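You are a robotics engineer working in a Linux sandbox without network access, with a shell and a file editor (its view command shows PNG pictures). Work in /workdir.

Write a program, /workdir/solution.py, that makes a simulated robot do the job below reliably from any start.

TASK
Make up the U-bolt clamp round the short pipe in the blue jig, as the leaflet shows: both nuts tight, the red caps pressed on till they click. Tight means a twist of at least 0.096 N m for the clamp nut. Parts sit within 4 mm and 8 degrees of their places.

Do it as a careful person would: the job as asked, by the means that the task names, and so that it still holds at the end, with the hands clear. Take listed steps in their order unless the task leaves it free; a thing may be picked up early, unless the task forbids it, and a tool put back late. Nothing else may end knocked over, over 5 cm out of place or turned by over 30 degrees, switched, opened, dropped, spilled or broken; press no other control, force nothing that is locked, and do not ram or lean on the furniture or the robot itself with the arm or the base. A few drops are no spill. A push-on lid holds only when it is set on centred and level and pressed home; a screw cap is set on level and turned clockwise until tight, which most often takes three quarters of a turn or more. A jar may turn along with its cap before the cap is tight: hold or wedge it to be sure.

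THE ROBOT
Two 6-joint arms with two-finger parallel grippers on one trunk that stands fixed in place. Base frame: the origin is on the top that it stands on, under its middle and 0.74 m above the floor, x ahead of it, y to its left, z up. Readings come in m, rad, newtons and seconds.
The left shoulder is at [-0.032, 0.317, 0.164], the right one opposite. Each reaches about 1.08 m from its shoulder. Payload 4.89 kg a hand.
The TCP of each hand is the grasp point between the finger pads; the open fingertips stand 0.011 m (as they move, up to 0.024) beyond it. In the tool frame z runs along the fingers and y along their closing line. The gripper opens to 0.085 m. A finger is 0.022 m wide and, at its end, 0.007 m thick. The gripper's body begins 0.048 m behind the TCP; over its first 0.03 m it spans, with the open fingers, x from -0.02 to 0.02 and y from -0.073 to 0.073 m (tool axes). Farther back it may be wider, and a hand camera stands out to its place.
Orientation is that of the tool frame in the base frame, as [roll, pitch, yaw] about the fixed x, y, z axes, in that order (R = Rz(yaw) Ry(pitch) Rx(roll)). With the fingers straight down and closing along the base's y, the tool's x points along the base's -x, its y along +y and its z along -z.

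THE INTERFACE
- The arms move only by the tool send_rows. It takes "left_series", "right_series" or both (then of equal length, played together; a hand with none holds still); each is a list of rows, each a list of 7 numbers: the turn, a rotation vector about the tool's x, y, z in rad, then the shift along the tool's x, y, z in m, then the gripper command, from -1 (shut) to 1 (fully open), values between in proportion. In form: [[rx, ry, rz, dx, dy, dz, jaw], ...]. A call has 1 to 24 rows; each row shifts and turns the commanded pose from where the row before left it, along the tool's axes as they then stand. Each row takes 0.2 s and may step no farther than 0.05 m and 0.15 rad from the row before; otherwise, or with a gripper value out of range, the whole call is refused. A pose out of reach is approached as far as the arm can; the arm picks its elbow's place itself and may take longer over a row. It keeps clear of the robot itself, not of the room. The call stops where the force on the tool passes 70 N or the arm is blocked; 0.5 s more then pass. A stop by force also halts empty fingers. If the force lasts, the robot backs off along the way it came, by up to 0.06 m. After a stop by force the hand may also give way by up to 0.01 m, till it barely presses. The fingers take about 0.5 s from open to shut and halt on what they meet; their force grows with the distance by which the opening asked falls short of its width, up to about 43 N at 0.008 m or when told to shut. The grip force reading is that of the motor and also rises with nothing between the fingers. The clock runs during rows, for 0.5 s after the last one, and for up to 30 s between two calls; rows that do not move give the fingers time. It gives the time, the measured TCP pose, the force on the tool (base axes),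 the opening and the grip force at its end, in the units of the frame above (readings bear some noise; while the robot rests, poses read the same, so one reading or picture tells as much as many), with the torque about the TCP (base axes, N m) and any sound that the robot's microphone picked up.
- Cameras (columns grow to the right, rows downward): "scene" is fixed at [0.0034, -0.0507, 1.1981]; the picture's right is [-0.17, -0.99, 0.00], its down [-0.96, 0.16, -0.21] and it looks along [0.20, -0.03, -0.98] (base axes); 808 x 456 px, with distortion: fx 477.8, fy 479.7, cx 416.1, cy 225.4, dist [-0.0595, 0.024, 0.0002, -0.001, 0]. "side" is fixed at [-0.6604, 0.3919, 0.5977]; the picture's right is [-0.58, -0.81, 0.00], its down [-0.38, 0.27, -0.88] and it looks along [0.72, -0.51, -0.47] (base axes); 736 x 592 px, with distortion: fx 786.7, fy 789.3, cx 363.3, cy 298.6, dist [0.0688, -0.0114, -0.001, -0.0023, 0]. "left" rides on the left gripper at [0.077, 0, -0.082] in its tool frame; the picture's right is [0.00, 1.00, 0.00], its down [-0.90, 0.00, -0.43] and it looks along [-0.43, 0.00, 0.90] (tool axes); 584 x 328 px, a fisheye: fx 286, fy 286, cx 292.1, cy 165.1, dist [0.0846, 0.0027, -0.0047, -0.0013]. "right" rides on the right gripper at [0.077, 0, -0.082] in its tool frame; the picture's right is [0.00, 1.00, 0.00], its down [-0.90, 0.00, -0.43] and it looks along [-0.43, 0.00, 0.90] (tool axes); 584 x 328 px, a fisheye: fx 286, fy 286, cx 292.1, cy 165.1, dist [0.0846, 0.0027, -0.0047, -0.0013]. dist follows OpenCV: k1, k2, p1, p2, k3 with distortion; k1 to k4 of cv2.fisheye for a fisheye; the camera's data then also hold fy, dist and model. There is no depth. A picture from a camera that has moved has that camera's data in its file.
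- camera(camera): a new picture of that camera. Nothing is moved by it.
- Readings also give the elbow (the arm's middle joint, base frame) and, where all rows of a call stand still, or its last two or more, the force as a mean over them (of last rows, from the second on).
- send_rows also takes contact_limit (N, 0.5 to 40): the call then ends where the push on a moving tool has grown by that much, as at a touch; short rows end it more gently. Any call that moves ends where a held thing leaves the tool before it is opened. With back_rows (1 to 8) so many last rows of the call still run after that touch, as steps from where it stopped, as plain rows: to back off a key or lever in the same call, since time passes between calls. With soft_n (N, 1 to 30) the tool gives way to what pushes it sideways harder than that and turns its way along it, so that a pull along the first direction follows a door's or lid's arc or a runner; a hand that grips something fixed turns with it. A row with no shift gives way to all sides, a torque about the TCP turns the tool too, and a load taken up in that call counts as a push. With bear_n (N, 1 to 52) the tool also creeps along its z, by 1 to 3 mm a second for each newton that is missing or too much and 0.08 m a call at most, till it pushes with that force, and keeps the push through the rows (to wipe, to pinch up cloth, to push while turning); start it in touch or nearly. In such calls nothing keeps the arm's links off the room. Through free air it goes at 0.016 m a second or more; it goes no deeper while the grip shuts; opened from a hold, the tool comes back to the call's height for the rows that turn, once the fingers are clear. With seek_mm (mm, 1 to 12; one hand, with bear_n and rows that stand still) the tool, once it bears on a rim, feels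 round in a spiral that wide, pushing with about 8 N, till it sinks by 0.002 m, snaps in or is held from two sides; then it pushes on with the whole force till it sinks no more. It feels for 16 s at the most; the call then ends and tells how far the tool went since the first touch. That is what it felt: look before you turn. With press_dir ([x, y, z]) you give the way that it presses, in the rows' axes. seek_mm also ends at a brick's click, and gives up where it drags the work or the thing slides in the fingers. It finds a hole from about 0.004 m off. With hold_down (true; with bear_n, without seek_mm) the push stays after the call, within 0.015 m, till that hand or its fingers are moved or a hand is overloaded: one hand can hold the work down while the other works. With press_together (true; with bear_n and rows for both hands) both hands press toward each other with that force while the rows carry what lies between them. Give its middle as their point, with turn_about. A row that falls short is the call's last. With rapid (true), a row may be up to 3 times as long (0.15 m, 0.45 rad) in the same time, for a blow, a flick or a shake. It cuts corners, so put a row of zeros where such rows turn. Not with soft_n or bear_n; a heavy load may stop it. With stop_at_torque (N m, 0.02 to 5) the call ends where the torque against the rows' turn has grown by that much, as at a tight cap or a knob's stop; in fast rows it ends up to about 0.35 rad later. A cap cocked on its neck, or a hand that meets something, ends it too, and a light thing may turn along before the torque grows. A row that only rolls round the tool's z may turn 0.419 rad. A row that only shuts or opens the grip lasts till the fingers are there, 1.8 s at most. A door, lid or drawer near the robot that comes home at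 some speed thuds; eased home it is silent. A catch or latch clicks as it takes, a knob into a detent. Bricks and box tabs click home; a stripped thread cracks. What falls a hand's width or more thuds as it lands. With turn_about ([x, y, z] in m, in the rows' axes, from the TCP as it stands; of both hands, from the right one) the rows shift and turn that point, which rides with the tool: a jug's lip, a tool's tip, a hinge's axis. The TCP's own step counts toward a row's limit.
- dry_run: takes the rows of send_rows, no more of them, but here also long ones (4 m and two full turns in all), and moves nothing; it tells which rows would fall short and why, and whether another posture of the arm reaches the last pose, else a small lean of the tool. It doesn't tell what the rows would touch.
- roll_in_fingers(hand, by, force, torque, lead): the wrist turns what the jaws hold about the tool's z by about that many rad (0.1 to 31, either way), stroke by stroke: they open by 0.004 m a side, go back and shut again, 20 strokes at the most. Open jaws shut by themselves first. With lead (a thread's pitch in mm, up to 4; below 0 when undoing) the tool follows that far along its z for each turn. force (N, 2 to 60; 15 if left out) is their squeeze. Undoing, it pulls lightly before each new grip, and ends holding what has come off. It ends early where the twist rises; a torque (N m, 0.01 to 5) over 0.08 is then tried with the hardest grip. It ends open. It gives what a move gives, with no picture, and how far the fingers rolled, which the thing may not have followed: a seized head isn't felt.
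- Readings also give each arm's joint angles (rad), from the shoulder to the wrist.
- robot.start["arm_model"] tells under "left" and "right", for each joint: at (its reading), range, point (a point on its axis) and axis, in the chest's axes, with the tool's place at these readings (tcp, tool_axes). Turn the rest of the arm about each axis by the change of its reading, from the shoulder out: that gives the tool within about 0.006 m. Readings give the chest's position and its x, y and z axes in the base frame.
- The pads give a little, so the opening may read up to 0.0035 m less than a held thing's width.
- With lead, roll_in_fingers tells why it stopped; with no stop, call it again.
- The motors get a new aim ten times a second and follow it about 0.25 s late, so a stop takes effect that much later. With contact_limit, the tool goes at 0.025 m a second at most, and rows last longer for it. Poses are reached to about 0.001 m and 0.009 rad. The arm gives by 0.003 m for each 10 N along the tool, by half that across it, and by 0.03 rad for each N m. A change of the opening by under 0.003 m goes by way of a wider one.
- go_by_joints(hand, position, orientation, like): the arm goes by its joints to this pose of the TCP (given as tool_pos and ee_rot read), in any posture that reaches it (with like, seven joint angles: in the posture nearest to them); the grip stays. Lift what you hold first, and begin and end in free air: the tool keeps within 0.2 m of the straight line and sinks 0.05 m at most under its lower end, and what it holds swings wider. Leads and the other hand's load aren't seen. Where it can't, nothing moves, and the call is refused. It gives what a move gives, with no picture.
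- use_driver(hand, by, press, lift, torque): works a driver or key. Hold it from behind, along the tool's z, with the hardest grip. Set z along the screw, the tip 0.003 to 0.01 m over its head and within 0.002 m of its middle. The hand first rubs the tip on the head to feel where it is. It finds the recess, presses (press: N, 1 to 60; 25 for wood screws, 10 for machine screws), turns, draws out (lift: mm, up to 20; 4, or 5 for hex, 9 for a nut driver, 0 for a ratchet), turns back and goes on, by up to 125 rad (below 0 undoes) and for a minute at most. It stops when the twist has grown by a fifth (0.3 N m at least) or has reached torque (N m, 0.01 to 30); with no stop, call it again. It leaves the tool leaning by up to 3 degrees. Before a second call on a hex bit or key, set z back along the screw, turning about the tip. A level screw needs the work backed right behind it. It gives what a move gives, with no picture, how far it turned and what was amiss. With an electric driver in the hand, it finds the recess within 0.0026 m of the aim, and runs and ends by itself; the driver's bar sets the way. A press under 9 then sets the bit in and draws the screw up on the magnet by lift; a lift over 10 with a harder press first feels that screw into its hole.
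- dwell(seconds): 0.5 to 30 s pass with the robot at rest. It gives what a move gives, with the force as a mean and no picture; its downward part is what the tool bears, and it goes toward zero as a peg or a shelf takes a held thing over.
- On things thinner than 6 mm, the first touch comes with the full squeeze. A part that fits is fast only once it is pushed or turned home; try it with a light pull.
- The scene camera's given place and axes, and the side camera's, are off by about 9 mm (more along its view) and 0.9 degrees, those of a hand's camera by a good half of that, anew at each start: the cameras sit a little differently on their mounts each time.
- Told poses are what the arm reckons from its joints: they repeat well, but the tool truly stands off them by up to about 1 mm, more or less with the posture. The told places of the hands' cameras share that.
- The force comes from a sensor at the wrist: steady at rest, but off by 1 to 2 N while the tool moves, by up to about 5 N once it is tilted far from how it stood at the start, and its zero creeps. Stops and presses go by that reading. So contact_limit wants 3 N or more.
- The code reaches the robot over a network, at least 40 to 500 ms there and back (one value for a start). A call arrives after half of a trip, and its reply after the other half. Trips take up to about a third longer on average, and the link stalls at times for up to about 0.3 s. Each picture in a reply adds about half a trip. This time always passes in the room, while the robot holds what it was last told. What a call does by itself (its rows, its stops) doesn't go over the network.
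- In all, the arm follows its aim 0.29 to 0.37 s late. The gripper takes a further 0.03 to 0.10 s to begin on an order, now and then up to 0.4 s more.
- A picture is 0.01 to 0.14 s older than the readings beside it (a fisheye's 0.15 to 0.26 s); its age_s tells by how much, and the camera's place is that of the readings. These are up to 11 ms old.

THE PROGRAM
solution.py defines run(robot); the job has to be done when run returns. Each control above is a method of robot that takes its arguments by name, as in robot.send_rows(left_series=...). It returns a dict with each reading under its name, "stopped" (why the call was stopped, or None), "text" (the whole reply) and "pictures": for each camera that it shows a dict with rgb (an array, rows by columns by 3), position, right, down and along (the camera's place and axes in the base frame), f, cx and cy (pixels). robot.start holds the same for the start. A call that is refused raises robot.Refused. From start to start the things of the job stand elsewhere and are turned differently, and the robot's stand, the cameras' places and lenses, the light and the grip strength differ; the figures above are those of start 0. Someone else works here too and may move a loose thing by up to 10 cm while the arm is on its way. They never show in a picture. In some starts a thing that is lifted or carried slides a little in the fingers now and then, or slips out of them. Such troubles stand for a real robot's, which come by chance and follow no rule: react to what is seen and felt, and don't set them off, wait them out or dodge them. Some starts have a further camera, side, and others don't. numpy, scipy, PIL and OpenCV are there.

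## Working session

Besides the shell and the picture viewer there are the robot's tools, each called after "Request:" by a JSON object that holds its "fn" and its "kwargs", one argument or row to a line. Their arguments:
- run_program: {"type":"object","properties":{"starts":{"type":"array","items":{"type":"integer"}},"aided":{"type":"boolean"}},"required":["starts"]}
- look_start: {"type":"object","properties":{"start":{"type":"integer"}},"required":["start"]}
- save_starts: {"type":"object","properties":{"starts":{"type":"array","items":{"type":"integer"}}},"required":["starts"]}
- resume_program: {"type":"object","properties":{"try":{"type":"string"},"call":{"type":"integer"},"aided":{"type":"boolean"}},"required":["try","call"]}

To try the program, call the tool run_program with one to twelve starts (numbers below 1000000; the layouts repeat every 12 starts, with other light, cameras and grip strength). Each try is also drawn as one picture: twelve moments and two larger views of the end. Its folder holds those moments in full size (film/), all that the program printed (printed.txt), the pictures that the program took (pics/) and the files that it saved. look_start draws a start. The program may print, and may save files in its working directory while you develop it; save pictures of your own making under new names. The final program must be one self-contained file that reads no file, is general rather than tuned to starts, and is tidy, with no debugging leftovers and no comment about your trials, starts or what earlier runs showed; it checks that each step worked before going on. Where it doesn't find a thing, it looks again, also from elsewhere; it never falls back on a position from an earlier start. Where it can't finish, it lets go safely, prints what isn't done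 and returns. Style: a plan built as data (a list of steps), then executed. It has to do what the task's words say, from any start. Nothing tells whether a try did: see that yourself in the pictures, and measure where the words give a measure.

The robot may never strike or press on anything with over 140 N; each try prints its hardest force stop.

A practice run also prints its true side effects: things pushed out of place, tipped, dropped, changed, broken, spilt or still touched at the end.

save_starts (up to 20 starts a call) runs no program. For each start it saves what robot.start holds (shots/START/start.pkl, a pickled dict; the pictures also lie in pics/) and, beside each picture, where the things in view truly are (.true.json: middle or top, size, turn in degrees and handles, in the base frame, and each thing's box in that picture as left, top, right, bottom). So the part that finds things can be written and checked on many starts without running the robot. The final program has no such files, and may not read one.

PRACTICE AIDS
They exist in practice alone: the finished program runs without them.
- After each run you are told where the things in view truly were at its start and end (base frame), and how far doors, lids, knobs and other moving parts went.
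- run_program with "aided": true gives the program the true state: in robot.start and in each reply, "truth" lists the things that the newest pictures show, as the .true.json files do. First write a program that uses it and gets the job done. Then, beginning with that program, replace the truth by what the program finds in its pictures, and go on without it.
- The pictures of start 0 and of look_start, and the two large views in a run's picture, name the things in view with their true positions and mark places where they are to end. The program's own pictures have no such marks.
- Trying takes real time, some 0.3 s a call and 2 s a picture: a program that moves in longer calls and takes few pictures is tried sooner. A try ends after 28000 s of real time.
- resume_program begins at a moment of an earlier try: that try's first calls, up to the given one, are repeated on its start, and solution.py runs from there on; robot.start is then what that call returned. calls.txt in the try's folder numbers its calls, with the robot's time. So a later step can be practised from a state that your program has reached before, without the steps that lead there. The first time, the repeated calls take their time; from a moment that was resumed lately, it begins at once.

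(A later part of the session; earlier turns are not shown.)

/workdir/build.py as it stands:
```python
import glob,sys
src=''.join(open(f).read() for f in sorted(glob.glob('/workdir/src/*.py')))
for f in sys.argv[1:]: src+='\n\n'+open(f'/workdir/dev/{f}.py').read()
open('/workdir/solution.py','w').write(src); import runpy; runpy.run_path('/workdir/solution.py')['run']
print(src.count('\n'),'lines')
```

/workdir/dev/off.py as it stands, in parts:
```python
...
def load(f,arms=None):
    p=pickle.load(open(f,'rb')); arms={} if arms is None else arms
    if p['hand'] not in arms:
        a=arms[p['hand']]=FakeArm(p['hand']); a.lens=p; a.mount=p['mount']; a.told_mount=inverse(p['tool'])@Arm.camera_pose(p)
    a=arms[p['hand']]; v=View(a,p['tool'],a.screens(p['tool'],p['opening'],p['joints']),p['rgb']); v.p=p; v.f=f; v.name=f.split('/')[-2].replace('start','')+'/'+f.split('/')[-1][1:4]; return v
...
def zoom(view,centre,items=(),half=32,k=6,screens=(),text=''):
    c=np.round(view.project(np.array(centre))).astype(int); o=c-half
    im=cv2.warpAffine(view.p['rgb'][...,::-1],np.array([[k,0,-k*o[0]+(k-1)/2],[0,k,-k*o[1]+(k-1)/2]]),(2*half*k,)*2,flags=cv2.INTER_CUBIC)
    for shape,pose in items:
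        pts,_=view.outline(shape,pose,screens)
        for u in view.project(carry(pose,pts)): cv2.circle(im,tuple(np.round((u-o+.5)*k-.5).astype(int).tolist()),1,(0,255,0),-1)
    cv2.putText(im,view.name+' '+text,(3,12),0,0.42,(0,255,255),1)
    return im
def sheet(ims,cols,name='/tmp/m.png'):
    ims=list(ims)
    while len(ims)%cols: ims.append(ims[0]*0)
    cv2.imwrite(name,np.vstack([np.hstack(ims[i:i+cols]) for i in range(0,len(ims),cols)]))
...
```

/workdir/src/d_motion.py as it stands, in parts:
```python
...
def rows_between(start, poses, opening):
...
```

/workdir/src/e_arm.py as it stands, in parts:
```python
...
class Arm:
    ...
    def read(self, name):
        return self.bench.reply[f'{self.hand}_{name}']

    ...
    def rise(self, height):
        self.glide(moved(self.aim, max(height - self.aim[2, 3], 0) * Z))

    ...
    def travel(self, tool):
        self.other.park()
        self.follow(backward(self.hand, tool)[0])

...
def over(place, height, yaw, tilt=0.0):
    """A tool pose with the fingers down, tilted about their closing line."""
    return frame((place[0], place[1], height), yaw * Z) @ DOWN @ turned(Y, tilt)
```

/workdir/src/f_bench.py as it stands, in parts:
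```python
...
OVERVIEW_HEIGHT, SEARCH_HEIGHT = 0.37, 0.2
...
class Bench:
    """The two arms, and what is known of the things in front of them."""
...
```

```bash
cd /workdir; awk '/STEP stand the U/{f=1} f' runs/024_start31/log.txt | grep  "U-bolt\|holder" | head -50 | cut -c1-160; cat > /tmp/a.py <<'E'
exec(open('/workdir/dev/off.py').read())
ims=[]
for d,ns in (('024_start27',(66,70,72,81)),('024_start31',(62,75,77,79))):
  for n in ns:
    v=load(glob.glob(f'/workdir/runs/{d}/v{n:03d}*')[0])
    t=[t for t in v.p['truth'] if t['name']=='u-bolt']
    print(d,n,t)
    if t: ims.append(zoom(v,t[0]['centre'],half=75,k=3))
sheet(ims,4)
E
python /tmp/a.py
```

```text
STEP stand the U-bolt in the jig #49
GRASP U-bolt right plain roomy [287. 116.  88.] [-0.  0. -1.]
    keep v51 holder [287.9 115.6] 0.92 err 1.1
    keep v51 U-bolt [286.7 115.5] 0.65 err 0.6
    keep v53 holder [287.6 115.8] 0.94 err 1.0
    keep v53 U-bolt [286.3 115.7] 0.58 err 1.0
SETBACK the U-bolt slipped out of the fingers
    keep v62 holder [287.5 116. ] 0.96 err 1.2
    scan v62 U-bolt [317.3  91.2] 0.50 err 39.1
    keep v66 holder [286.3 116.5] 0.88 err 1.7
    scan v66 U-bolt [288.1 116.6] 0.49 err 1.3
    keep v75 holder [286.1 116.1] 0.92 err 1.4
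    scan v75 U-bolt [286.7 118.1] 0.55 err 2.2
GRASP U-bolt left plain roomy [288. 118.  88.] [-0.19 -0.01 -0.98]
    keep v77 holder [286.6 115.4] 0.89 err 0.5
    keep v77 U-bolt [285.7 119.5] 0.31 err 3.7
    scan v77 holder [286.6 115.4] 0.84 err 0.5
    scan v77 holder [287.3  99.2] 0.56 err 15.8
    scan v77 holder [288.1  79.9] 0.52 err 35.1
SETBACK the U-bolt is not where it was seen
    keep v79 holder [286.8 115.5] 0.95 err 0.5
    scan v79 U-bolt [285.9 120.7] 0.44 err 4.9
    scan v79 U-bolt [314.3 142.8] 0.52 err 38.3
    scan v79 U-bolt [316.5  90.7] 0.52 err 38.9
    keep v83 holder [285.9 115.8] 0.93 err 1.3
    scan v83 U-bolt [286.1 118.2] 0.53 err 2.4
    scan v85 U-bolt [264.5  95.1] 0.46 err 30.7
    keep v90 holder [286.7 114.8] 0.94 err 0.3
    scan v90 U-bolt [287.  120.3] 0.60 err 4.3
GRASP U-bolt left plain roomy [288. 120.  88.] [-0.19 -0.01 -0.98]
    keep v92 holder [286.6 115.6] 0.92 err 0.7
    keep v92 U-bolt [286.7 121. ] 0.34 err 5.0
    scan v92 holder [286.6 115.6] 0.85 err 0.7
    scan v92 holder [287.3  98.5] 0.56 err 16.5
    scan v92 holder [285.3 146.6] 0.52 err 31.6
SETBACK the U-bolt is not where it was seen
    keep v94 holder [286.5 115.4] 0.95 err 0.7
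    scan v94 U-bolt [285.6 120.7] 0.42 err 4.9
    scan v94 U-bolt [310.9 199.4] 0.41 err 86.8
    scan v96 U-bolt [141.2 -48.8] 0.41 err 220.1
    keep v98 holder [285.9 116.1] 0.92 err 1.5
    scan v98 U-bolt [286.6 118.1] 0.55 err 2.2
GRASP U-bolt left plain roomy [288. 118.  88.] [-0.19 -0.01 -0.98]
    keep v100 holder [286.7 115.6] 0.91 err 0.6
    keep v100 U-bolt [285.2 120.6] 0.31 err 4.9
    scan v100 holder [286.7 115.6] 0.85 err 0.6
    scan v100 holder [287.6  92.8] 0.56 err 22.2
    scan v100 holder [285.5 147.5] 0.53 err 32.6
SETBACK the U-bolt is not where it was seen
    keep v102 holder [286.8 115.5] 0.95 err 0.5
024_start27 66 [{'name': 'u-bolt', 'centre': [0.192, 0.034, 0.013], 'size': [0.07, 0.012, 0.089], 'yaw': -5.0, 'tilt': 80, 'foot_top_z': [-0.002, 0.027]}]
024_start27 70 [{'name': 'u-bolt', 'centre': [0.192, 0.034, 0.013], 'size': [0.07, 0.012, 0.089], 'yaw': -5.0, 'tilt': 80, 'foot_top_z': [-0.002, 0.027]}]
024_start27 72 [{'name': 'u-bolt', 'centre': [0.192, 0.034, 0.013], 'size': [0.07, 0.012, 0.089], 'yaw': -5.0, 'tilt': 80, 'foot_top_z': [-0.002, 0.027]}]
024_start27 81 [{'name': 'u-bolt', 'centre': [0.192, 0.034, 0.013], 'size': [0.07, 0.012, 0.089], 'yaw': -5.0, 'tilt': 80, 'foot_top_z': [-0.002, 0.027]}]
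024_start31 62 [{'name': 'u-bolt', 'centre': [0.287, 0.116, 0.051], 'size': [0.07, 0.012, 0.089], 'yaw': -88.0, 'tilt': 8, 'foot_top_z': [0.002, 0.1]}]
024_start31 75 [{'name': 'u-bolt', 'centre': [0.287, 0.116, 0.051], 'size': [0.07, 0.012, 0.089], 'yaw': -88.0, 'tilt': 8, 'foot_top_z': [0.002, 0.1]}]
024_start31 77 [{'name': 'u-bolt', 'centre': [0.287, 0.116, 0.051], 'size': [0.07, 0.012, 0.089], 'yaw': -88.0, 'tilt': 8, 'foot_top_z': [0.002, 0.1]}]
024_start31 79 [{'name': 'u-bolt', 'centre': [0.287, 0.116, 0.051], 'size': [0.07, 0.012, 0.089], 'yaw': -88.0, 'tilt': 8, 'foot_top_z': [0.002, 0.1]}]
```

View /tmp/m.png

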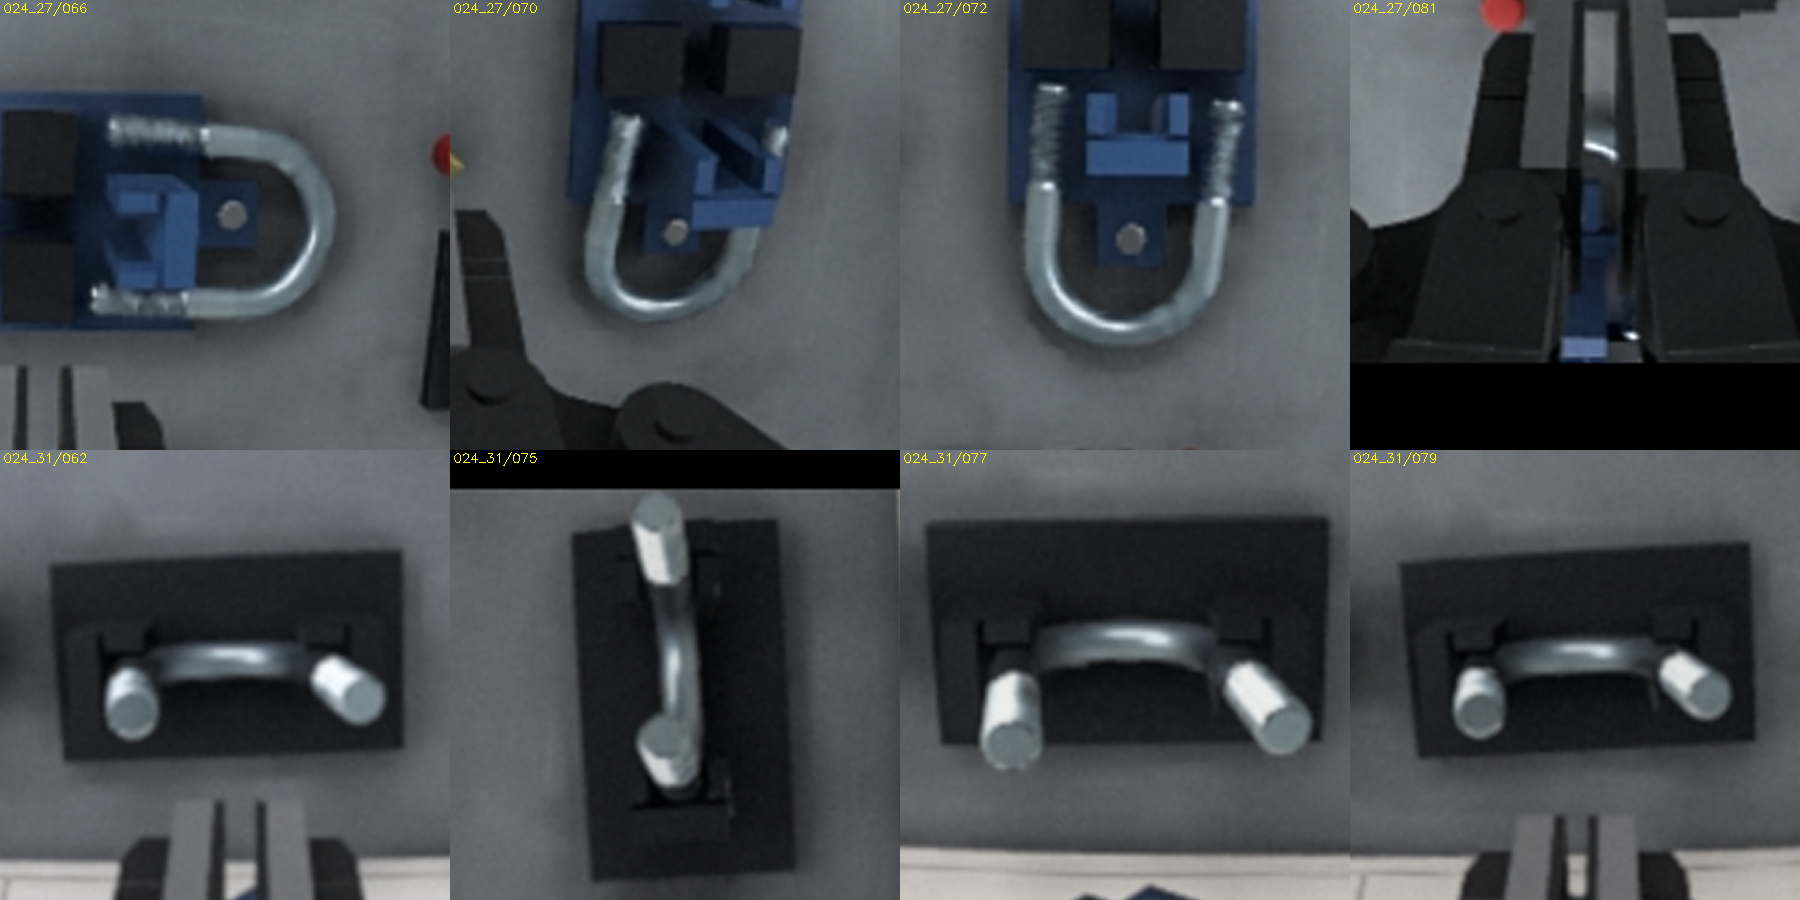

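```bash
cd /workdir; for s in 22 29; do echo == $s; awk '/STEP put on the left cap/{f=1} f' runs/024_start$s/log.txt | grep -v "keep\|scan\|pick_up\|AIM" | head -48 | cut -c1-200; done
```

```text
== 22
STEP put on the left cap #305
GRASP cap right plain roomy [  23. -109.   27.] [-0.  0. -1.]
#306 follow<park<travel l 897.0 cpu60 [-124.5  154.7  694.7] F [1.0, 0.2, 0.0] op 0.0313 0.0  
#307 follow<park<travel l 898.0 cpu60 [-124.5  154.7  694.7] F [0.9, -0.5, -0.3] op 0.0313 0.1  
#313 glide<settle<settle r 911.2 cpu60 [  23.5 -108.5   67.4] F [-0.3, 0.3, -0.4] op 0.0328 0.0  
#318 follow<travel<insert r 922.5 cpu60 [190.2  -2.2 150.9] F [-0.4, 0.4, 0.5] op 0.016 32.1  
#319 look insert<mount<carry_out
    FIT measure_grip v319 cap 0.67 d [-0.6  0.1 -0. ] [0. 0. 0.] true-fit [ 0.8  0.  -0.7] tilt 0
    GRIP cap est [-0.6  0.1  0.3] true-est [ 0.8  0.  -0.7] tilt 0 yaw -36 toolx [-1. -0.]
    FIT measure_studs v319 U-bolt 0.67 d [0.1 0.6 0. ] [ 0.   0.  -0.4] true-fit [-0.3 -0.3 -0.1] tilt 1
#320 glide<insert<mount r 924.0 cpu60 [190.5  -2.2 149.8] F [0.1, 0.5, 0.1] op 0.016 31.6  
#321 glide<settle<settle r 925.2 cpu60 [190.   -2.3 131.6] F [-0.2, 0.4, 0.1] op 0.016 32.1  
#322 glide<settle<settle r 926.4 cpu60 [190.   -1.2 131.7] F [-0.1, 0.1, 0.0] op 0.016 31.3  
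#323 glide<settle<settle r 927.5 cpu60 [190.   -1.3 131.7] F [-0.2, 0.2, 0.1] op 0.016 31.3  
#324 feel<lower<lower r 930.9 cpu60 [190.1  -1.6 115.7] F [-0.4, 0.8, 0.3] op 0.016 31.8 TOUCH 
    LOWER cap left -0.1
#325 jaws<release<insert r 932.1 cpu60 [190.1  -1.6 115.6] F [-0.3, 0.6, 0.2] op 0.0275 0.0  
#326 glide<rise<insert r 933.5 cpu60 [189.9  -1.8 150. ] F [0.3, 0.4, -0.5] op 0.0279 0.0  
#327 follow<travel<inspect r 934.8 cpu60 [215.2  29.7 140. ] F [-0.8, 0.1, 0.3] op 0.0853 0.1  
#328 look inspect<mount<carry_out
    FIT inspect v328 cap 0.73 d [-0.8  0.3  1.7] [0. 0. 0.] true-fit [ 0.3 -0.6 -0.9] tilt 0
    TRUE u-bolt[0, 0, 51]t0 pipe[-3, 0, 42]t8 saddle[0, 1, 63]t1 washer[0, 28, 73]t1 washer[-1, -27, 73]t1 nut[0, -28, 80]t0 cap[0, 28, 96]t0 nut[0, 28, 80]t0
STEP press the left cap till it clicks #328
#329 follow<travel<stand_over r 936.6 cpu61 [189.8  -2.6 149.9] F [-0.5, 0.4, -0.2] op 0.0 23.1  
#330 glide<settle<settle r 937.8 cpu61 [190.   -2.4 134.6] F [-0.3, 0.3, 0.1] op 0.0 22.7  
#331 feel<press_cap<carry_out r 940.1 cpu61 [189.9  -2.4 127.2] F [0.0, 0.6, 1.0] op 0.0 22.3 TOUCH 
#332 press<press_cap<carry_out r 942.5 cpu61 [190.5  -1.6 126. ] F [-0.4, 1.0, 8.4] op 0.0 21.8  
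#333 glide<press<press_cap r 943.8 cpu61 [190.4  -1.7 152.3] F [-0.1, 0.5, -0.3] op 0.0 22.6  
#334 follow<travel<stand_over r 945.0 cpu61 [190.4  -1.7 150.5] F [0.0, 0.4, -0.3] op 0.0 22.5  
#335 glide<settle<settle r 946.2 cpu61 [189.4  -2.9 133.9] F [-0.5, 0.5, 0.3] op 0.0 22.3  
#336 glide<settle<settle r 947.3 cpu61 [190.5  -2.6 134. ] F [-0.3, 0.3, 0.4] op 0.0 22.5  
#337 glide<settle<settle r 948.5 cpu61 [190.5  -2.6 134. ] F [-0.1, 0.2, 0.2] op 0.0 22.6  
#338 glide<settle<settle r 949.7 cpu61 [190.4  -1.7 134.9] F [0.2, 0.3, 0.4] op 0.0 22.7  
#339 feel<press_cap<carry_out r 951.9 cpu61 [190.5  -2.4 126.7] F [-0.3, 0.0, 0.6] op 0.0 21.9 TOUCH 
#340 press<press_cap<carry_out r 954.3 cpu61 [190.9  -0.7 122.9] F [0.1, 3.6, 14.5] op 0.0 22.1  {'heard': 'snap'}
#341 glide<press<press_cap r 955.6 cpu61 [190.5  -1.7 146.6] F [-0.5, 0.8, -0.5] op 0.0 22.6  
STEP put on the right cap #341
GRASP cap right relay tight [118. -29.  27.] [-0. -0. -1.]
#347 glide<settle<settle r 971.4 cpu63 [116.9 -28.7  66.9] F [-0.1, 0.5, 0.1] op 0.0239 0.0  
#348 glide<settle<settle r 972.5 cpu63 [117.8 -28.6  67. ] F [-0.5, 0.5, -0.4] op 0.0239 0.0  
#353 follow<travel<put_down r 983.6 cpu63 [ 112.9 -100.4  149.6] F [-0.2, 1.1, 0.0] op 0.016 28.7  
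#354 look put_down<fetch<mount
    FIT measure_grip v354 cap 0.71 d [-1.   0.1  0. ] [0. 0. 0.] true-fit [ 1.4 -0.2 -0.6] tilt 1
    GRIP cap est [-9.   0.1 -0.2] true-est [ 1.4 -0.2 -0.6] tilt 1 yaw 34 toolx [-0. -1.]
#355 glide<put_down<fetch r 985.1 cpu64 [ 112.8 -101.7  149.5] F [0.1, 0.7, 0.1] op 0.016 28.8  
#356 feel<put_down<fetch r 990.7 cpu64 [ 112.4 -101.5   55.8] F [-0.1, 0.3, -0.1] op 0.016 29.3  
#357 feel<put_down<fetch r 992.4 cpu64 [ 112.7 -100.9   40.2] F [0.1, 0.4, -0.4] op 0.016 29.2  
#358 feel<lower<lower r 995.4 cpu64 [ 112.6 -101.4   27.2] F [-0.1, 0.4, -0.1] op 0.016 29.1 TOUCH 
== 29
STEP put on the left cap #323
GRASP cap right plain roomy [ 195. -170.   27.] [ 0.  0. -1.]
#329 glide<settle<settle r 981.9 cpu85 [ 195.4 -169.8   66.7] F [0.7, 1.5, 1.7] op 0.0332 0.1  
#330 glide<settle<settle r 983.0 cpu85 [ 195.3 -169.9   66.7] F [0.4, 1.6, 1.6] op 0.0332 0.1  
#331 glide<settle<settle r 984.2 cpu85 [ 194.3 -170.    67.8] F [0.1, 1.5, 1.5] op 0.0336 0.0  
#332 glide<settle<settle r 985.4 cpu85 [ 195.3 -170.    67.6] F [-0.2, 1.2, 1.3] op 0.0336 0.0  
#337 follow<travel<insert r 995.4 cpu85 [190.4  -2.2 149.2] F [-0.4, 0.8, 1.3] op 0.016 22.7  
#338 look insert<mount<carry_out
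    FIT measure_grip v338 cap 0.72 d [-0.1 -0.   0. ] [0. 0. 0.] true-fit [ 1.6  0.2 -0. ] tilt 1
    GRIP cap est [-0.1 -0.  -0.1] true-est [ 1.6  0.2 -0. ] tilt 1 yaw -31 toolx [-1. -0.]
    FIT measure_studs v338 U-bolt 0.69 d [0.4 0.1 0. ] [ 0.   0.  -0.7] true-fit [-0.9  0.2 -0.1] tilt 0
#339 glide<insert<mount r 996.9 cpu85 [191.6  -2.4 149.3] F [0.2, 0.7, 0.8] op 0.016 22.3  
#340 glide<settle<settle r 998.1 cpu85 [191.6  -2.1 131.8] F [0.2, 1.6, 1.1] op 0.016 23.2  
#341 glide<settle<settle r 999.3 cpu85 [191.5  -2.1 131.8] F [0.0, 1.7, 1.0] op 0.016 22.9  
#342 feel<lower<lower r 1002.7 cpu85 [191.6  -1.8 115.2] F [0.1, 1.7, 1.9] op 0.016 22.3 TOUCH 
    LOWER cap left -0.2
#343 jaws<release<insert r 1003.8 cpu85 [191.6  -1.9 115.2] F [-0.1, 1.2, 1.0] op 0.028 0.1  
#344 glide<rise<insert r 1005.2 cpu85 [191.5  -1.8 150.2] F [-0.1, 1.3, 0.5] op 0.028 0.1  
#345 follow<travel<inspect r 1006.6 cpu85 [215.5  30.1 139.7] F [-0.5, 1.2, 0.8] op 0.0852 0.1  
#346 look inspect<mount<carry_out
    FIT inspect v346 cap 0.77 d [-0.   1.1  0.8] [0. 0. 0.] true-fit [-1.2  0.1 -1. ] tilt 1
    TRUE u-bolt[0, 1, 51]t1 pipe[-3, 1, 42]t7 saddle[0, 1, 63]t1 washer[0, 29, 73]t1 washer[-1, -27, 73]t1 nut[0, 29, 80]t1 cap[0, 29, 95]t1 nut[0, -27, 81]t1
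STEP press the left cap till it clicks #346
#347 follow<travel<stand_over r 1008.2 cpu85 [190.8  -2.3 150.3] F [0.1, 1.8, 0.6] op 0.0 18.2  
#348 glide<settle<settle r 1009.4 cpu85 [190.2  -2.7 133.9] F [0.1, 1.7, 1.5] op 0.0 18.6  
#349 glide<settle<settle r 1010.6 cpu85 [190.1  -2.8 134. ] F [0.3, 1.3, 1.4] op 0.0 18.2  
#350 glide<settle<settle r 1011.8 cpu85 [190.1  -2.7 134. ] F [0.0, 1.2, 1.4] op 0.0 18.2  
#351 glide<settle<settle r 1012.9 cpu85 [190.2  -2.7 134.7] F [0.0, 1.2, 0.7] op 0.0 18.1  
#352 feel<press_cap<carry_out r 1015.2 cpu85 [190.6  -2.1 126.6] F [0.0, 1.5, 1.5] op 0.0 13.7 TOUCH 
#353 press<press_cap<carry_out r 1017.6 cpu85 [190.8  -1.  124.2] F [0.3, 2.9, 7.1] op 0.0 13.4  
#354 glide<press<press_cap r 1019.0 cpu85 [190.2  -1.9 151.3] F [0.0, 1.6, 0.7] op 0.0 18.1  
#355 follow<travel<stand_over r 1020.1 cpu85 [190.4  -1.8 150.3] F [-0.2, 1.7, 0.8] op 0.0 18.8  
#356 glide<settle<settle r 1021.3 cpu85 [191.3  -2.7 133.8] F [0.1, 1.1, 2.0] op 0.0 19.0  
#357 glide<settle<settle r 1022.5 cpu85 [190.2  -2.9 133.8] F [0.4, 1.3, 1.4] op 0.0 18.6  
#358 glide<settle<settle r 1023.6 cpu85 [190.2  -1.9 134.9] F [0.1, 1.6, 0.8] op 0.0 18.9  
#359 glide<settle<settle r 1024.8 cpu85 [191.   -2.4 134.2] F [0.0, 1.6, 1.4] op 0.0 18.6  
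#360 feel<press_cap<carry_out r 1027.2 cpu85 [190.7  -2.7 125. ] F [-0.1, 1.0, 1.9] op 0.0 18.0 TOUCH 
#361 press<press_cap<carry_out r 1029.6 cpu85 [191.2  -1.5 122.3] F [0.0, 0.4, 16.1] op 0.0 12.6  {'heard': 'snap'}
#362 glide<press<press_cap r 1031.0 cpu85 [190.5  -2.4 146.7] F [0.0, 1.5, 0.8] op 0.0 18.0  
STEP put on the right cap #362
GRASP cap left plain roomy [  42. -265.   27.] [ 0.  0. -1.]
#363 follow<park<travel r 1036.9 cpu85 [-100.2 -352.3  696.4] F [0.5, 1.8, 0.3] op 0.0 18.8  
#364 follow<park<travel r 1038.7 cpu85 [-220.4 -309.3  698.7] F [0.7, 1.6, 1.1] op 0.0 18.5  
#371 glide<settle<settle l 1053.6 cpu86 [  41.7 -265.1   68.1] F [-1.0, 1.2, 0.3] op 0.0332 0.0  
#372 glide<settle<settle l 1054.7 cpu86 [  42.6 -263.7   68.4] F [-0.9, 1.2, -0.6] op 0.0332 0.0  
#373 glide<settle<settle l 1055.9 cpu86 [  41.3 -263.9   67.1] F [-0.8, 1.1, -0.6] op 0.0332 0.1  
#374 glide<settle<settle l 1057.1 cpu86 [  41.3 -263.9   67.1] F [-0.4, 1.1, -0.7] op 0.0332 0.1  
#379 follow<travel<insert l 1067.3 cpu86 [190.9 -58.3 149.6] F [-0.7, 1.2, -0.7] op 0.016 22.6  
```

```bash
cd /workdir; for s in 30 24 25; do echo == $s; grep -v "keep\|scan" runs/024_start$s/log.txt | grep -B7 -m2 "fell short" | cut -c1-200; done
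```

```text
== 30
    FIT inspect v192 nut 0.65 d [-1.8  0.3  3. ] [0.  0.  0.8] true-fit [ 1.6 -0.9 -3.1] tilt 1
    TRUE u-bolt[1, 1, 51]t1 pipe[3, 0, 42]t6 saddle[1, 1, 64]t1 washer[1, 29, 73]t1 washer[1, -28, 73]t1 nut[0, 29, 90]t1
STEP put on the right nut #192
GRASP nut left relay tight [ -32. -344.   26.] [ 0.19 -0.05 -0.98]
#193 follow<travel<pick_up l 398.1 cpu64 [ -33.7 -343.2  147.8] F [0.5, -0.1, 1.0] op 0.0271 0.2  
#194 look pick_up<pick_up<fetch
#195 feel<pick_up<pick_up l 401.9 cpu64 [ -33.  -344.1  101.7] F [-0.1, 0.0, 1.0] op 0.0271 0.0  {'left hand out of reach, approached as far as the arm can': 'row 13 (row 13: the arm would meet the ot
SETBACK the left arm fell short
#196 jaws<release<back_off l 402.8 cpu64 [ -33.  -344.   101.8] F [0.1, 0.0, 1.2] op 0.0271 0.0  
#197 glide<rise<back_off l 404.2 cpu64 [ -33.  -343.9  150.5] F [0.3, -0.7, 0.2] op 0.0276 0.1  
GRASP nut left relay tight [ -24. -335.   26.] [ 0.06 -0.19 -0.98]
#198 follow<travel<pick_up l 407.8 cpu65 [ -23.9 -335.4  150.7] F [0.4, 0.6, 1.1] op 0.0276 0.0  
#199 look pick_up<pick_up<fetch
#200 feel<pick_up<pick_up l 411.8 cpu65 [ -24.2 -334.8   99. ] F [0.9, 0.6, 1.1] op 0.0271 0.0  {'left hand out of reach, approached as far as the arm can': "row 14 (row 14: the arm would meet the rob
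SETBACK the left arm fell short
== 24
GRASP nut left relay tight [ 133. -319.   26.] [-0.04 -0.19 -0.98]
#206 follow<park<travel r 441.2 cpu81 [-107.3 -373.8  636.5] F [-0.2, 0.2, -0.3] op 0.0853 0.0  
#207 follow<park<travel r 443.9 cpu81 [-224.  -307.1  698.3] F [-0.6, 0.0, -0.1] op 0.0853 0.0  
#208 follow<travel<pick_up l 449.6 cpu81 [ 146.4 -296.9  211.6] F [-0.5, 0.3, 0.1] op 0.0273 0.1  
#209 follow<travel<pick_up l 451.0 cpu81 [ 132.2 -318.4  149.3] F [-0.3, 0.6, -0.2] op 0.0273 0.0  
#210 look pick_up<pick_up<fetch
#211 feel<pick_up<pick_up l 456.3 cpu82 [ 132.1 -319.2   96.7] F [0.1, 0.5, 0.1] op 0.0273 0.0  {'left hand out of reach, approached as far as the arm can': "row 15 (row 15: the arm would meet the rob
SETBACK the left arm fell short
--
#213 glide<rise<back_off l 458.8 cpu82 [ 131.9 -318.7  150. ] F [-0.2, 0.1, -0.4] op 0.0273 0.1  
GRASP nut right relay roomy [ 134. -314.   25.] [-0.16 -0.69 -0.71]
#214 follow<park<travel l 465.3 cpu83 [-19.1 169.4 715.4] F [-0.1, 0.2, -0.8] op 0.0273 0.1  
#215 follow<park<travel l 467.5 cpu83 [-123.7  156.6  693.2] F [0.2, -0.3, 0.0] op 0.0273 0.1  
#216 follow<travel<pick_up r 473.1 cpu83 [ 132.5 -314.9  149.5] F [-0.2, 0.2, 0.4] op 0.0363 0.1  
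#217 look pick_up<pick_up<fetch
#218 feel<pick_up<pick_up r 478.9 cpu85 [ 134.7 -313.2   87.5] F [-0.4, 0.3, -0.4] op 0.0363 0.0  {'right hand out of reach, approached as far as the arm can': "row 17 (row 17: the arm would meet the 
SETBACK the right arm fell short
== 25
#16 look search<find_jig<carry_out
#17 follow<travel<search r 58.1 cpu26 [195.9  69.6 366.5] F [0.6, -0.8, -0.2] op 0.0044 0.0  
#18 follow<travel<search r 61.6 cpu26 [159.6  99.6 368.7] F [0.2, -0.1, -0.4] op 0.0044 0.1  
#19 look search<find_jig<carry_out
#20 follow<park<travel r 72.3 cpu30 [-126.3 -291.3  703. ] F [0.2, -0.5, 0.0] op 0.0044 0.1  
#21 follow<park<travel r 75.1 cpu30 [-219.2 -308.5  700.3] F [-0.2, -0.4, 0.0] op 0.0044 0.1  
#22 follow<travel<search l 78.5 cpu31 [-48.6  66.9 655.7] F [-1.0, 0.2, 0.3] op 0.0036 0.0  {'left hand out of reach, approached as far as the arm can': "row 11 (row 11: the arm would meet the robot's
SETBACK the left arm fell short
#23 glide<rise<find_jig l 79.9 cpu31 [-48.7  67.1 655.7] F [-0.7, 0.3, 0.3] op 0.0036 0.2  
#24 follow<travel<search l 82.4 cpu32 [-47.5  67.  655.8] F [-0.7, 0.5, -0.2] op 0.0036 0.0  {'left hand out of reach, approached as far as the arm can': "row 1 (row 1: the arm would meet the robot's 
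SETBACK the left arm fell short
```

```bash
cd /workdir; grep -h "out of reach" runs/024_*/log.txt runs/017_*/log.txt runs/015_*/log.txt | sed 's/F \[.*as far as the arm can//' | cut -c1-260 | head -50; ls dev; for s in 22 29; do echo == $s; awk '/STEP put on the right cap/{f=1} f' runs/024_start$s/log.txt | grep  "FIT\|GRIP\|LOWER\|feel<lower" | head -22 | cut -c1-160; done
```

```text
#211 feel<pick_up<pick_up l 456.3 cpu82 [ 132.1 -319.2   96.7] ': "row 15 (row 15: the arm would meet the robot's body; short by 0.004 m and 0.0 rad)"}
#218 feel<pick_up<pick_up r 478.9 cpu85 [ 134.7 -313.2   87.5] ': "row 17 (row 17: the arm would meet the robot's body; short by 0.004 m and 0.0 rad)"}
#225 feel<pick_up<pick_up l 502.4 cpu87 [ 136.7 -321.7   97.3] ': "row 15 (row 15: the arm would meet the robot's body; short by 0.004 m and 0.0 rad)"}
#230 feel<pick_up<pick_up l 512.1 cpu89 [ 132.4 -322.4   97.4] ': "row 15 (row 15: the arm would meet the robot's body; short by 0.004 m and 0.0 rad)"}
#22 follow<travel<search l 78.5 cpu31 [-48.6  66.9 655.7] ': "row 11 (row 11: the arm would meet the robot's body; short by 0.007 m and 0.017 rad)"}
#24 follow<travel<search l 82.4 cpu32 [-47.5  67.  655.8] ': "row 1 (row 1: the arm would meet the robot's body; short by 0.029 m and 0.052 rad)"}
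#26 follow<travel<search l 86.2 cpu33 [-47.5  66.  656. ] ': "row 1 (row 1: the arm would meet the robot's body; short by 0.003 m and 0.122 rad)"}
#28 follow<travel<search l 91.3 cpu34 [-30.5 -39.3 616.5] ': "row 7 (row 7: the arm would meet the robot's body; short by 0.009 m and 0.017 rad)"}
#30 follow<travel<search l 95.1 cpu36 [-29.7 -40.4 615.6] ': "row 1 (row 1: the arm would meet the robot's body; short by 0.034 m and 0.052 rad)"}
#195 feel<pick_up<pick_up l 401.9 cpu64 [ -33.  -344.1  101.7] ': 'row 13 (row 13: the arm would meet the other arm; short by 0.004 m and 0.0 rad)'}
#200 feel<pick_up<pick_up l 411.8 cpu65 [ -24.2 -334.8   99. ] ': "row 14 (row 14: the arm would meet the robot's body; short by 0.004 m and 0.0 rad)"}
#205 feel<pick_up<pick_up l 420.6 cpu67 [ -23.8 -335.6   99.3] ': "row 14 (row 14: the arm would meet the robot's body; short by 0.004 m and 0.0 rad)"}
#210 feel<pick_up<pick_up l 429.4 cpu68 [ -23.8 -335.1   98.9] ': "row 14 (row 14: the arm would meet the robot's body; short by 0.004 m and 0.0 rad)"}
#215 feel<pick_up<pick_up l 437.6 cpu69 [ -23.5 -339.8  111.6] ': 'row 11 (row 11: the arm would meet the other arm; short by 0.004 m and 0.0 rad)'}
#220 feel<pick_up<pick_up l 446.4 cpu71 [ -24.1 -334.2   98.3] ': "row 14 (row 14: the arm would meet the robot's body; short by 0.003 m and 0.0 rad)"}
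#225 feel<pick_up<pick_up l 455.2 cpu72 [ -23.  -335.8   99.5] ': 'row 14 (row 14: the arm would meet the other arm; short by 0.004 m and 0.0 rad)'}
#230 feel<pick_up<pick_up l 464.0 cpu73 [ -24.1 -334.7   98.4] ': "row 14 (row 14: the arm would meet the robot's body; short by 0.004 m and 0.0 rad)"}
#265 glide<settle<screw r 571.0 cpu76 [191.3 -53.4 110.2] ': 'row 7 (row 7: joint 6 at its end (1 is at the shoulder); short by 0.002 m and 0.122 rad)'}
__pycache__
base.py
cam.py
case.py
dims.py
ed.py
feas.py
harness.py
kin.py
lay.py
mech.py
mont.py
mounts.pkl
off.py
resume.py
scan_eval.py
survey.py
== 22
    FIT measure_grip v354 cap 0.71 d [-1.   0.1  0. ] [0. 0. 0.] true-fit [ 1.4 -0.2 -0.6] tilt 1
    GRIP cap est [-9.   0.1 -0.2] true-est [ 1.4 -0.2 -0.6] tilt 1 yaw 34 toolx [-0. -1.]
#358 feel<lower<lower r 995.4 cpu64 [ 112.6 -101.4   27.2] F [-0.1, 0.4, -0.1] op 0.016 29.1 TOUCH 
    LOWER cap left -0.1
    FIT measure_grip v375 cap 0.68 d [-0.4  0.1 -0. ] [0. 0. 0.] true-fit [ 0.5 -0.2  0.1] tilt 0
    GRIP cap est [-0.4  0.1 -0.8] true-est [ 0.5 -0.2  0.1] tilt 0 yaw 35 toolx [-1. -0.]
    FIT measure_studs v375 U-bolt 0.34 d [-1.1  0.   0. ] [0. 0. 0.] true-fit [ 0.9  0.2 -0.1] tilt 5
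#379 feel<lower<lower r 1028.4 cpu64 [189.6 -58.2 125.2] F [0.2, 0.5, 0.9] op 0.016 32.1 TOUCH 
    LOWER cap left 10.5
    FIT measure_grip v382 cap 0.67 d [-1.7 -0.   0. ] [0. 0. 0.] true-fit [ 2.7  0.3 -2.5] tilt 0
    GRIP cap est [-2.1  0.   1.7] true-est [ 2.7  0.3 -2.5] tilt 0 yaw 35 toolx [-1. -0.]
    FIT measure_studs v382 U-bolt 0.36 d [-1.  -0.1  0. ] [ 0.   0.  -0.6] true-fit [ 0.8  0.4 -0.1] tilt 5
#388 feel<lower<lower r 1039.2 cpu64 [188.5 -58.2 125. ] F [0.1, 1.1, 0.7] op 0.016 32.3 TOUCH 
    LOWER cap left 7.8
    FIT measure_grip v391 cap 0.66 d [-0.1 -0.1  0. ] [0. 0. 0.] true-fit [ 2.  -0.4 -2.5] tilt 1
    GRIP cap est [-2.2 -0.1  1.7] true-est [ 2.  -0.4 -2.5] tilt 1 yaw 35 toolx [-1. -0.]
    FIT measure_studs v391 U-bolt 0.38 d [-1.  -0.1  0. ] [ 0.   0.  -0.6] true-fit [ 0.8  0.3 -0.1] tilt 5
#397 feel<lower<lower r 1050.0 cpu65 [189.6 -57.3 124.8] F [-0.4, 0.3, 0.8] op 0.016 31.8 TOUCH 
    LOWER cap left 7.6
    FIT measure_grip v400 cap 0.60 d [ 0.  0. -0.] [0. 0. 0.] true-fit [ 2.6 -0.3 -2.5] tilt 0
    GRIP cap est [-2.2 -0.   1.7] true-est [ 2.6 -0.3 -2.5] tilt 0 yaw 35 toolx [-1. -0.]
    FIT measure_studs v400 U-bolt 0.30 d [-0.6 -0.1  0. ] [ 0.   0.  -0.4] true-fit [ 0.4  0.3 -0.1] tilt 5
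== 29
    FIT measure_grip v380 cap 0.71 d [-0.4  0.   0. ] [0. 0. 0.] true-fit [ 1.4  0.3 -0.7] tilt 1
    GRIP cap est [-0.4  0.   0. ] true-est [ 1.4  0.3 -0.7] tilt 1 yaw -37 toolx [-1. -0.]
    FIT measure_studs v380 U-bolt 0.25 d [-0.4 -0.3  0. ] [ 0.   0.  -1.6] true-fit [ 0.3  0.3 -0.1] tilt 6
#386 feel<lower<lower l 1075.5 cpu86 [189.6 -58.  125.7] F [-1.1, 0.7, 0.9] op 0.016 22.6 TOUCH 
    LOWER cap left 10.2
    FIT measure_grip v389 cap 0.67 d [-1.6  0.1  0. ] [0. 0. 0.] true-fit [ 2.7  0.1 -2.1] tilt 1
    GRIP cap est [-2.   0.1  2.2] true-est [ 2.7  0.1 -2.1] tilt 1 yaw -37 toolx [-1.  0.]
    FIT measure_studs v389 U-bolt 0.23 d [-0.9 -0.3  0. ] [ 0.   0.  -0.5] true-fit [ 0.8  0.3 -0.1] tilt 6
#393 feel<lower<lower l 1084.0 cpu86 [188.5 -58.2 125.7] F [-1.2, 0.7, 0.9] op 0.016 23.1 TOUCH 
    LOWER cap left 8.0
    FIT measure_grip v396 cap 0.65 d [ 0. -0. -0.] [0. 0. 0.] true-fit [ 2.2 -0.2 -2.8] tilt 1
    GRIP cap est [-1.9  0.1  2.2] true-est [ 2.2 -0.2 -2.8] tilt 1 yaw -37 toolx [-1.  0.]
    FIT measure_studs v396 U-bolt 0.28 d [-1.7 -0.3  0. ] [ 0.   0.  -1.9] true-fit [ 1.6  0.2 -0.1] tilt 5
#399 feel<lower<lower l 1091.4 cpu86 [189.2 -58.3 125.5] F [-1.5, 0.1, 1.0] op 0.016 22.9 TOUCH 
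    LOWER cap left 7.8
    FIT measure_grip v402 cap 0.64 d [-0.1 -0.   0. ] [0. 0. 0.] true-fit [ 2.  -0.4 -3. ] tilt 0
    GRIP cap est [-2.   0.1  2.2] true-est [ 2.  -0.4 -3. ] tilt 0 yaw -37 toolx [-1. -0.]
    FIT measure_studs v402 U-bolt 0.31 d [-2.  -0.1  0. ] [ 0.   0.  -0.9] true-fit [ 2.   0.1 -0.1] tilt 5
#406 feel<lower<lower l 1099.8 cpu87 [187.4 -58.8 125.8] F [-1.2, 1.3, 0.8] op 0.016 22.9 TOUCH 
    LOWER cap left 8.1
    FIT measure_grip v409 cap 0.65 d [ 0. -0.  0.] [0. 0. 0.] true-fit [ 3.  -0.3 -2.6] tilt 0
    GRIP cap est [-2.   0.   2.2] true-est [ 3.  -0.3 -2.6] tilt 0 yaw -37 toolx [-1.  0.]
```

```bash
cd /workdir; cat dev/feas.py; cat dev/lay.py; grep "GRASP\|SETBACK" runs/024_start24/log.txt runs/024_start30/log.txt | cut -c1-140; cat > dev/case.py <<'E'
def probe(a,poses,opening):
    try:
        r=a.bench.robot.dry_run(**{a.hand+'_series':rows_between(a.aim,poses,opening)})
    except a.bench.robot.Refused as e: return {'text':'REFUSED '+str(e)}
    return r
def run(robot):
    b=Bench(robot); R,L=b.arms
    for a in b.arms: a.rise(OVERVIEW_HEIGHT)
    L.opening=.027; L.travel(over((0.05,-.22),.15,0))
    t=time.time()
    for z in (.03,.1):
        r=probe(L,[over((0.06,-.22),z,0),over((0.06,-.42),z,0)],.027); print(r)
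        r=probe(L,[over((0.06,-.22),z,0)]+[over((0.06,-.25-.005*k),z,0) for k in range(20)],.027); print(r['text'])
    print(time.time()-t)
E
python build.py harness resume
```

```text
exec(open('/workdir/dev/off.py').read())
class R:
    class Refused(Exception): pass
    def __init__(s,i): s.start=pickle.load(open(f'/workdir/shots/{i}/start.pkl','rb'))
    def camera(s,camera): return s.start
def layout(i):
    seen={(t['name'],tuple(np.round(t['centre'],2))):t for t in lay.things(i)}
    for d in glob.glob('/workdir/runs/01[34]_*')+glob.glob('/workdir/runs/00[345]_*'):
        if startno(d)%12==i:
            for f in glob.glob(d+'/v*.pkl'):
                for t in pickle.load(open(f,'rb')).get('truth') or []:
                    if 'centre' in t: seen[t['name'],tuple(np.round(t['centre'],2))]=t
    b=Bench(R(i)); J=truejig(f'start{i}'); b.things=[Thing(JIG,J)]
    for t in seen.values():
        for k in LOOSE:
            if t['name']==NAMES.get(k.name,k.name) and not any(length(o.pose[:2,3]-t['centre'][:2])<.01 for o in b.known(k)): b.things.append(Thing(k,truepose(t)))
        if t['name']=='leaflet' and b.missing(LEAFLET): b.things.append(Thing(LEAFLET,truepose(t)@frame(-.0965*X)))
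    for a in b.arms: a.jig=J; b.reply[a.hand+'_joint angles']=np.insert(PARKED[a.hand],2,0)
    return b
if __name__=='__main__':
  for i in map(int,sys.argv[1:]):
    b=layout(i); out=[]; t0=time.time()
    for st in PLAN:
        if st.action is mount and b.known(st.kind):
            try: g=choose_grasp(b,st)
            except Setback as e: out.append('!!'+str(e)); continue
            b.things.remove(g.thing); a=g.arm; s=f'{st.kind.name}:{a.hand[0]}{len(seats(a,st,hold_on(st.kind)))}'+('' if g.roomy else ' tight')
            if not g.plain or g.tool[2,2]>-.99:
                a.load=g.thing; a.grip=inverse(g.hold); s+=f' tilt{np.arccos(-g.tool[2,2]):.1f} {(a.grip[:3,3]*1000).round(0)} ->{free_place(a)[:2,3]}'; a.load=None
            b.mounted[st]=Thing(st.kind,a.jig@st.seat); out.append(s)
    print(i,f'{time.time()-t0:.0f}s',[len(b.jig_lookouts(a)) for a in b.arms],[k.name for k in LOOSE if b.missing(k)],' | '.join(out),flush=True)
import json,glob,pickle,sys,numpy as np
def things(i):
    seen={}
    for f in glob.glob(f'/workdir/shots/{i}/pics/*.true.json'):
        for t in json.load(open(f))['things']:
            if 'centre' in t: seen[(t['name'],tuple(t['centre']))]=t
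    return [seen[k] for k in sorted(seen)]
if __name__=='__main__':
  for i in map(int,sys.argv[1:]):
    d=pickle.load(open(f'/workdir/shots/{i}/start.pkl','rb'))
    print(i,'L',d['left_tool_pos'],'R',d['right_tool_pos'],list(d['pictures']))
    print('   ','; '.join(f"{t['name'].split()[-1]} {t['centre'][0]*1000:.0f},{t['centre'][1]*1000:.0f}"+(f"@{t['yaw']:.0f}" if t['name'].split()[-1] not in('nut','cap','washer') and 'yaw' in t else '') for t in things(i) if 'post' not in t['name'] and t['name'] not in('clamp washer','black holder')))
runs/024_start24/log.txt:GRASP U-bolt right plain roomy [208. 147.  88.] [-0.  0. -1.]
runs/024_start24/log.txt:GRASP pipe left plain roomy [319. 279.  34.] [ 0.  0. -1.]
runs/024_start24/log.txt:GRASP saddle right relay roomy [  2. 169.  32.] [-0.07 -0.18 -0.98]
runs/024_start24/log.txt:GRASP saddle right plain roomy [112. 108.  33.] [-0.  0. -1.]
runs/024_start24/log.txt:GRASP washer right plain roomy [ 164. -154.   47.] [-0.  0. -1.]
runs/024_start24/log.txt:GRASP washer right plain roomy [ 178. -209.   47.] [-0. -0. -1.]
runs/024_start24/log.txt:GRASP nut right plain roomy [237.  49.  26.] [-0. -0. -1.]
runs/024_start24/log.txt:GRASP nut left relay tight [ 133. -319.   26.] [-0.04 -0.19 -0.98]
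runs/024_start24/log.txt:SETBACK the left arm fell short
runs/024_start24/log.txt:GRASP nut right relay roomy [ 134. -314.   25.] [-0.16 -0.69 -0.71]
runs/024_start24/log.txt:SETBACK the right arm fell short
runs/024_start24/log.txt:GRASP nut left relay tight [ 136. -321.   26.] [-0.18 -0.06 -0.98]
runs/024_start24/log.txt:SETBACK the left arm fell short
runs/024_start24/log.txt:GRASP nut left relay tight [ 132. -323.   27.] [-0.35 -0.15 -0.92]
runs/024_start24/log.txt:SETBACK the left arm fell short
runs/024_start24/log.txt:GRASP nut left relay roomy [ 134. -311.   26.] [-0.03 -0.19 -0.98]
runs/024_start24/log.txt:GRASP nut left plain roomy [ 137. -267.   26.] [ 0. -0. -1.]
runs/024_start24/log.txt:GRASP cap left plain roomy [  65. -266.   27.] [ 0. -0. -1.]
runs/024_start24/log.txt:GRASP cap left plain roomy [  -5. -283.   27.] [ 0.  0. -1.]
runs/024_start30/log.txt:GRASP U-bolt right plain roomy [285.  73.  88.] [-0. -0. -1.]
runs/024_start30/log.txt:GRASP pipe right plain roomy [ 71. 172.  34.] [-0. -0. -1.]
runs/024_start30/log.txt:GRASP saddle right plain roomy [ 303. -124.   33.] [-0.  0. -1.]
runs/024_start30/log.txt:GRASP washer right plain roomy [ 272. -242.   47.] [-0.  0. -1.]
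runs/024_start30/log.txt:GRASP washer right plain roomy [ 290. -295.   47.] [ 0.  0. -1.]
runs/024_start30/log.txt:GRASP nut left plain roomy [ 102. -230.   26.] [ 0.  0. -1.]
runs/024_start30/log.txt:GRASP nut left relay tight [ -32. -344.   26.] [ 0.19 -0.05 -0.98]
runs/024_start30/log.txt:SETBACK the left arm fell short
runs/024_start30/log.txt:GRASP nut left relay tight [ -24. -335.   26.] [ 0.06 -0.19 -0.98]
runs/024_start30/log.txt:SETBACK the left arm fell short
runs/024_start30/log.txt:GRASP nut left relay tight [ -24. -335.   26.] [ 0.07 -0.18 -0.98]
runs/024_start30/log.txt:SETBACK the left arm fell short
runs/024_start30/log.txt:GRASP nut left relay tight [ -24. -335.   26.] [ 0.07 -0.18 -0.98]
runs/024_start30/log.txt:SETBACK the left arm fell short
runs/024_start30/log.txt:GRASP nut left relay tight [ -23. -339.   26.] [ 0.09 -0.17 -0.98]
runs/024_start30/log.txt:SETBACK the left arm fell short
runs/024_start30/log.txt:GRASP nut left relay tight [ -24. -335.   26.] [ 0.07 -0.18 -0.98]
runs/024_start30/log.txt:SETBACK the left arm fell short
runs/024_start30/log.txt:GRASP nut left relay tight [ -24. -335.   26.] [ 0.07 -0.18 -0.98]
runs/024_start30/log.txt:SETBACK the left arm fell short
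runs/024_start30/log.txt:GRASP nut left relay tight [ -24. -335.   26.] [ 0.06 -0.18 -0.98]
runs/024_start30/log.txt:SETBACK the left arm fell short
1725 lines
```

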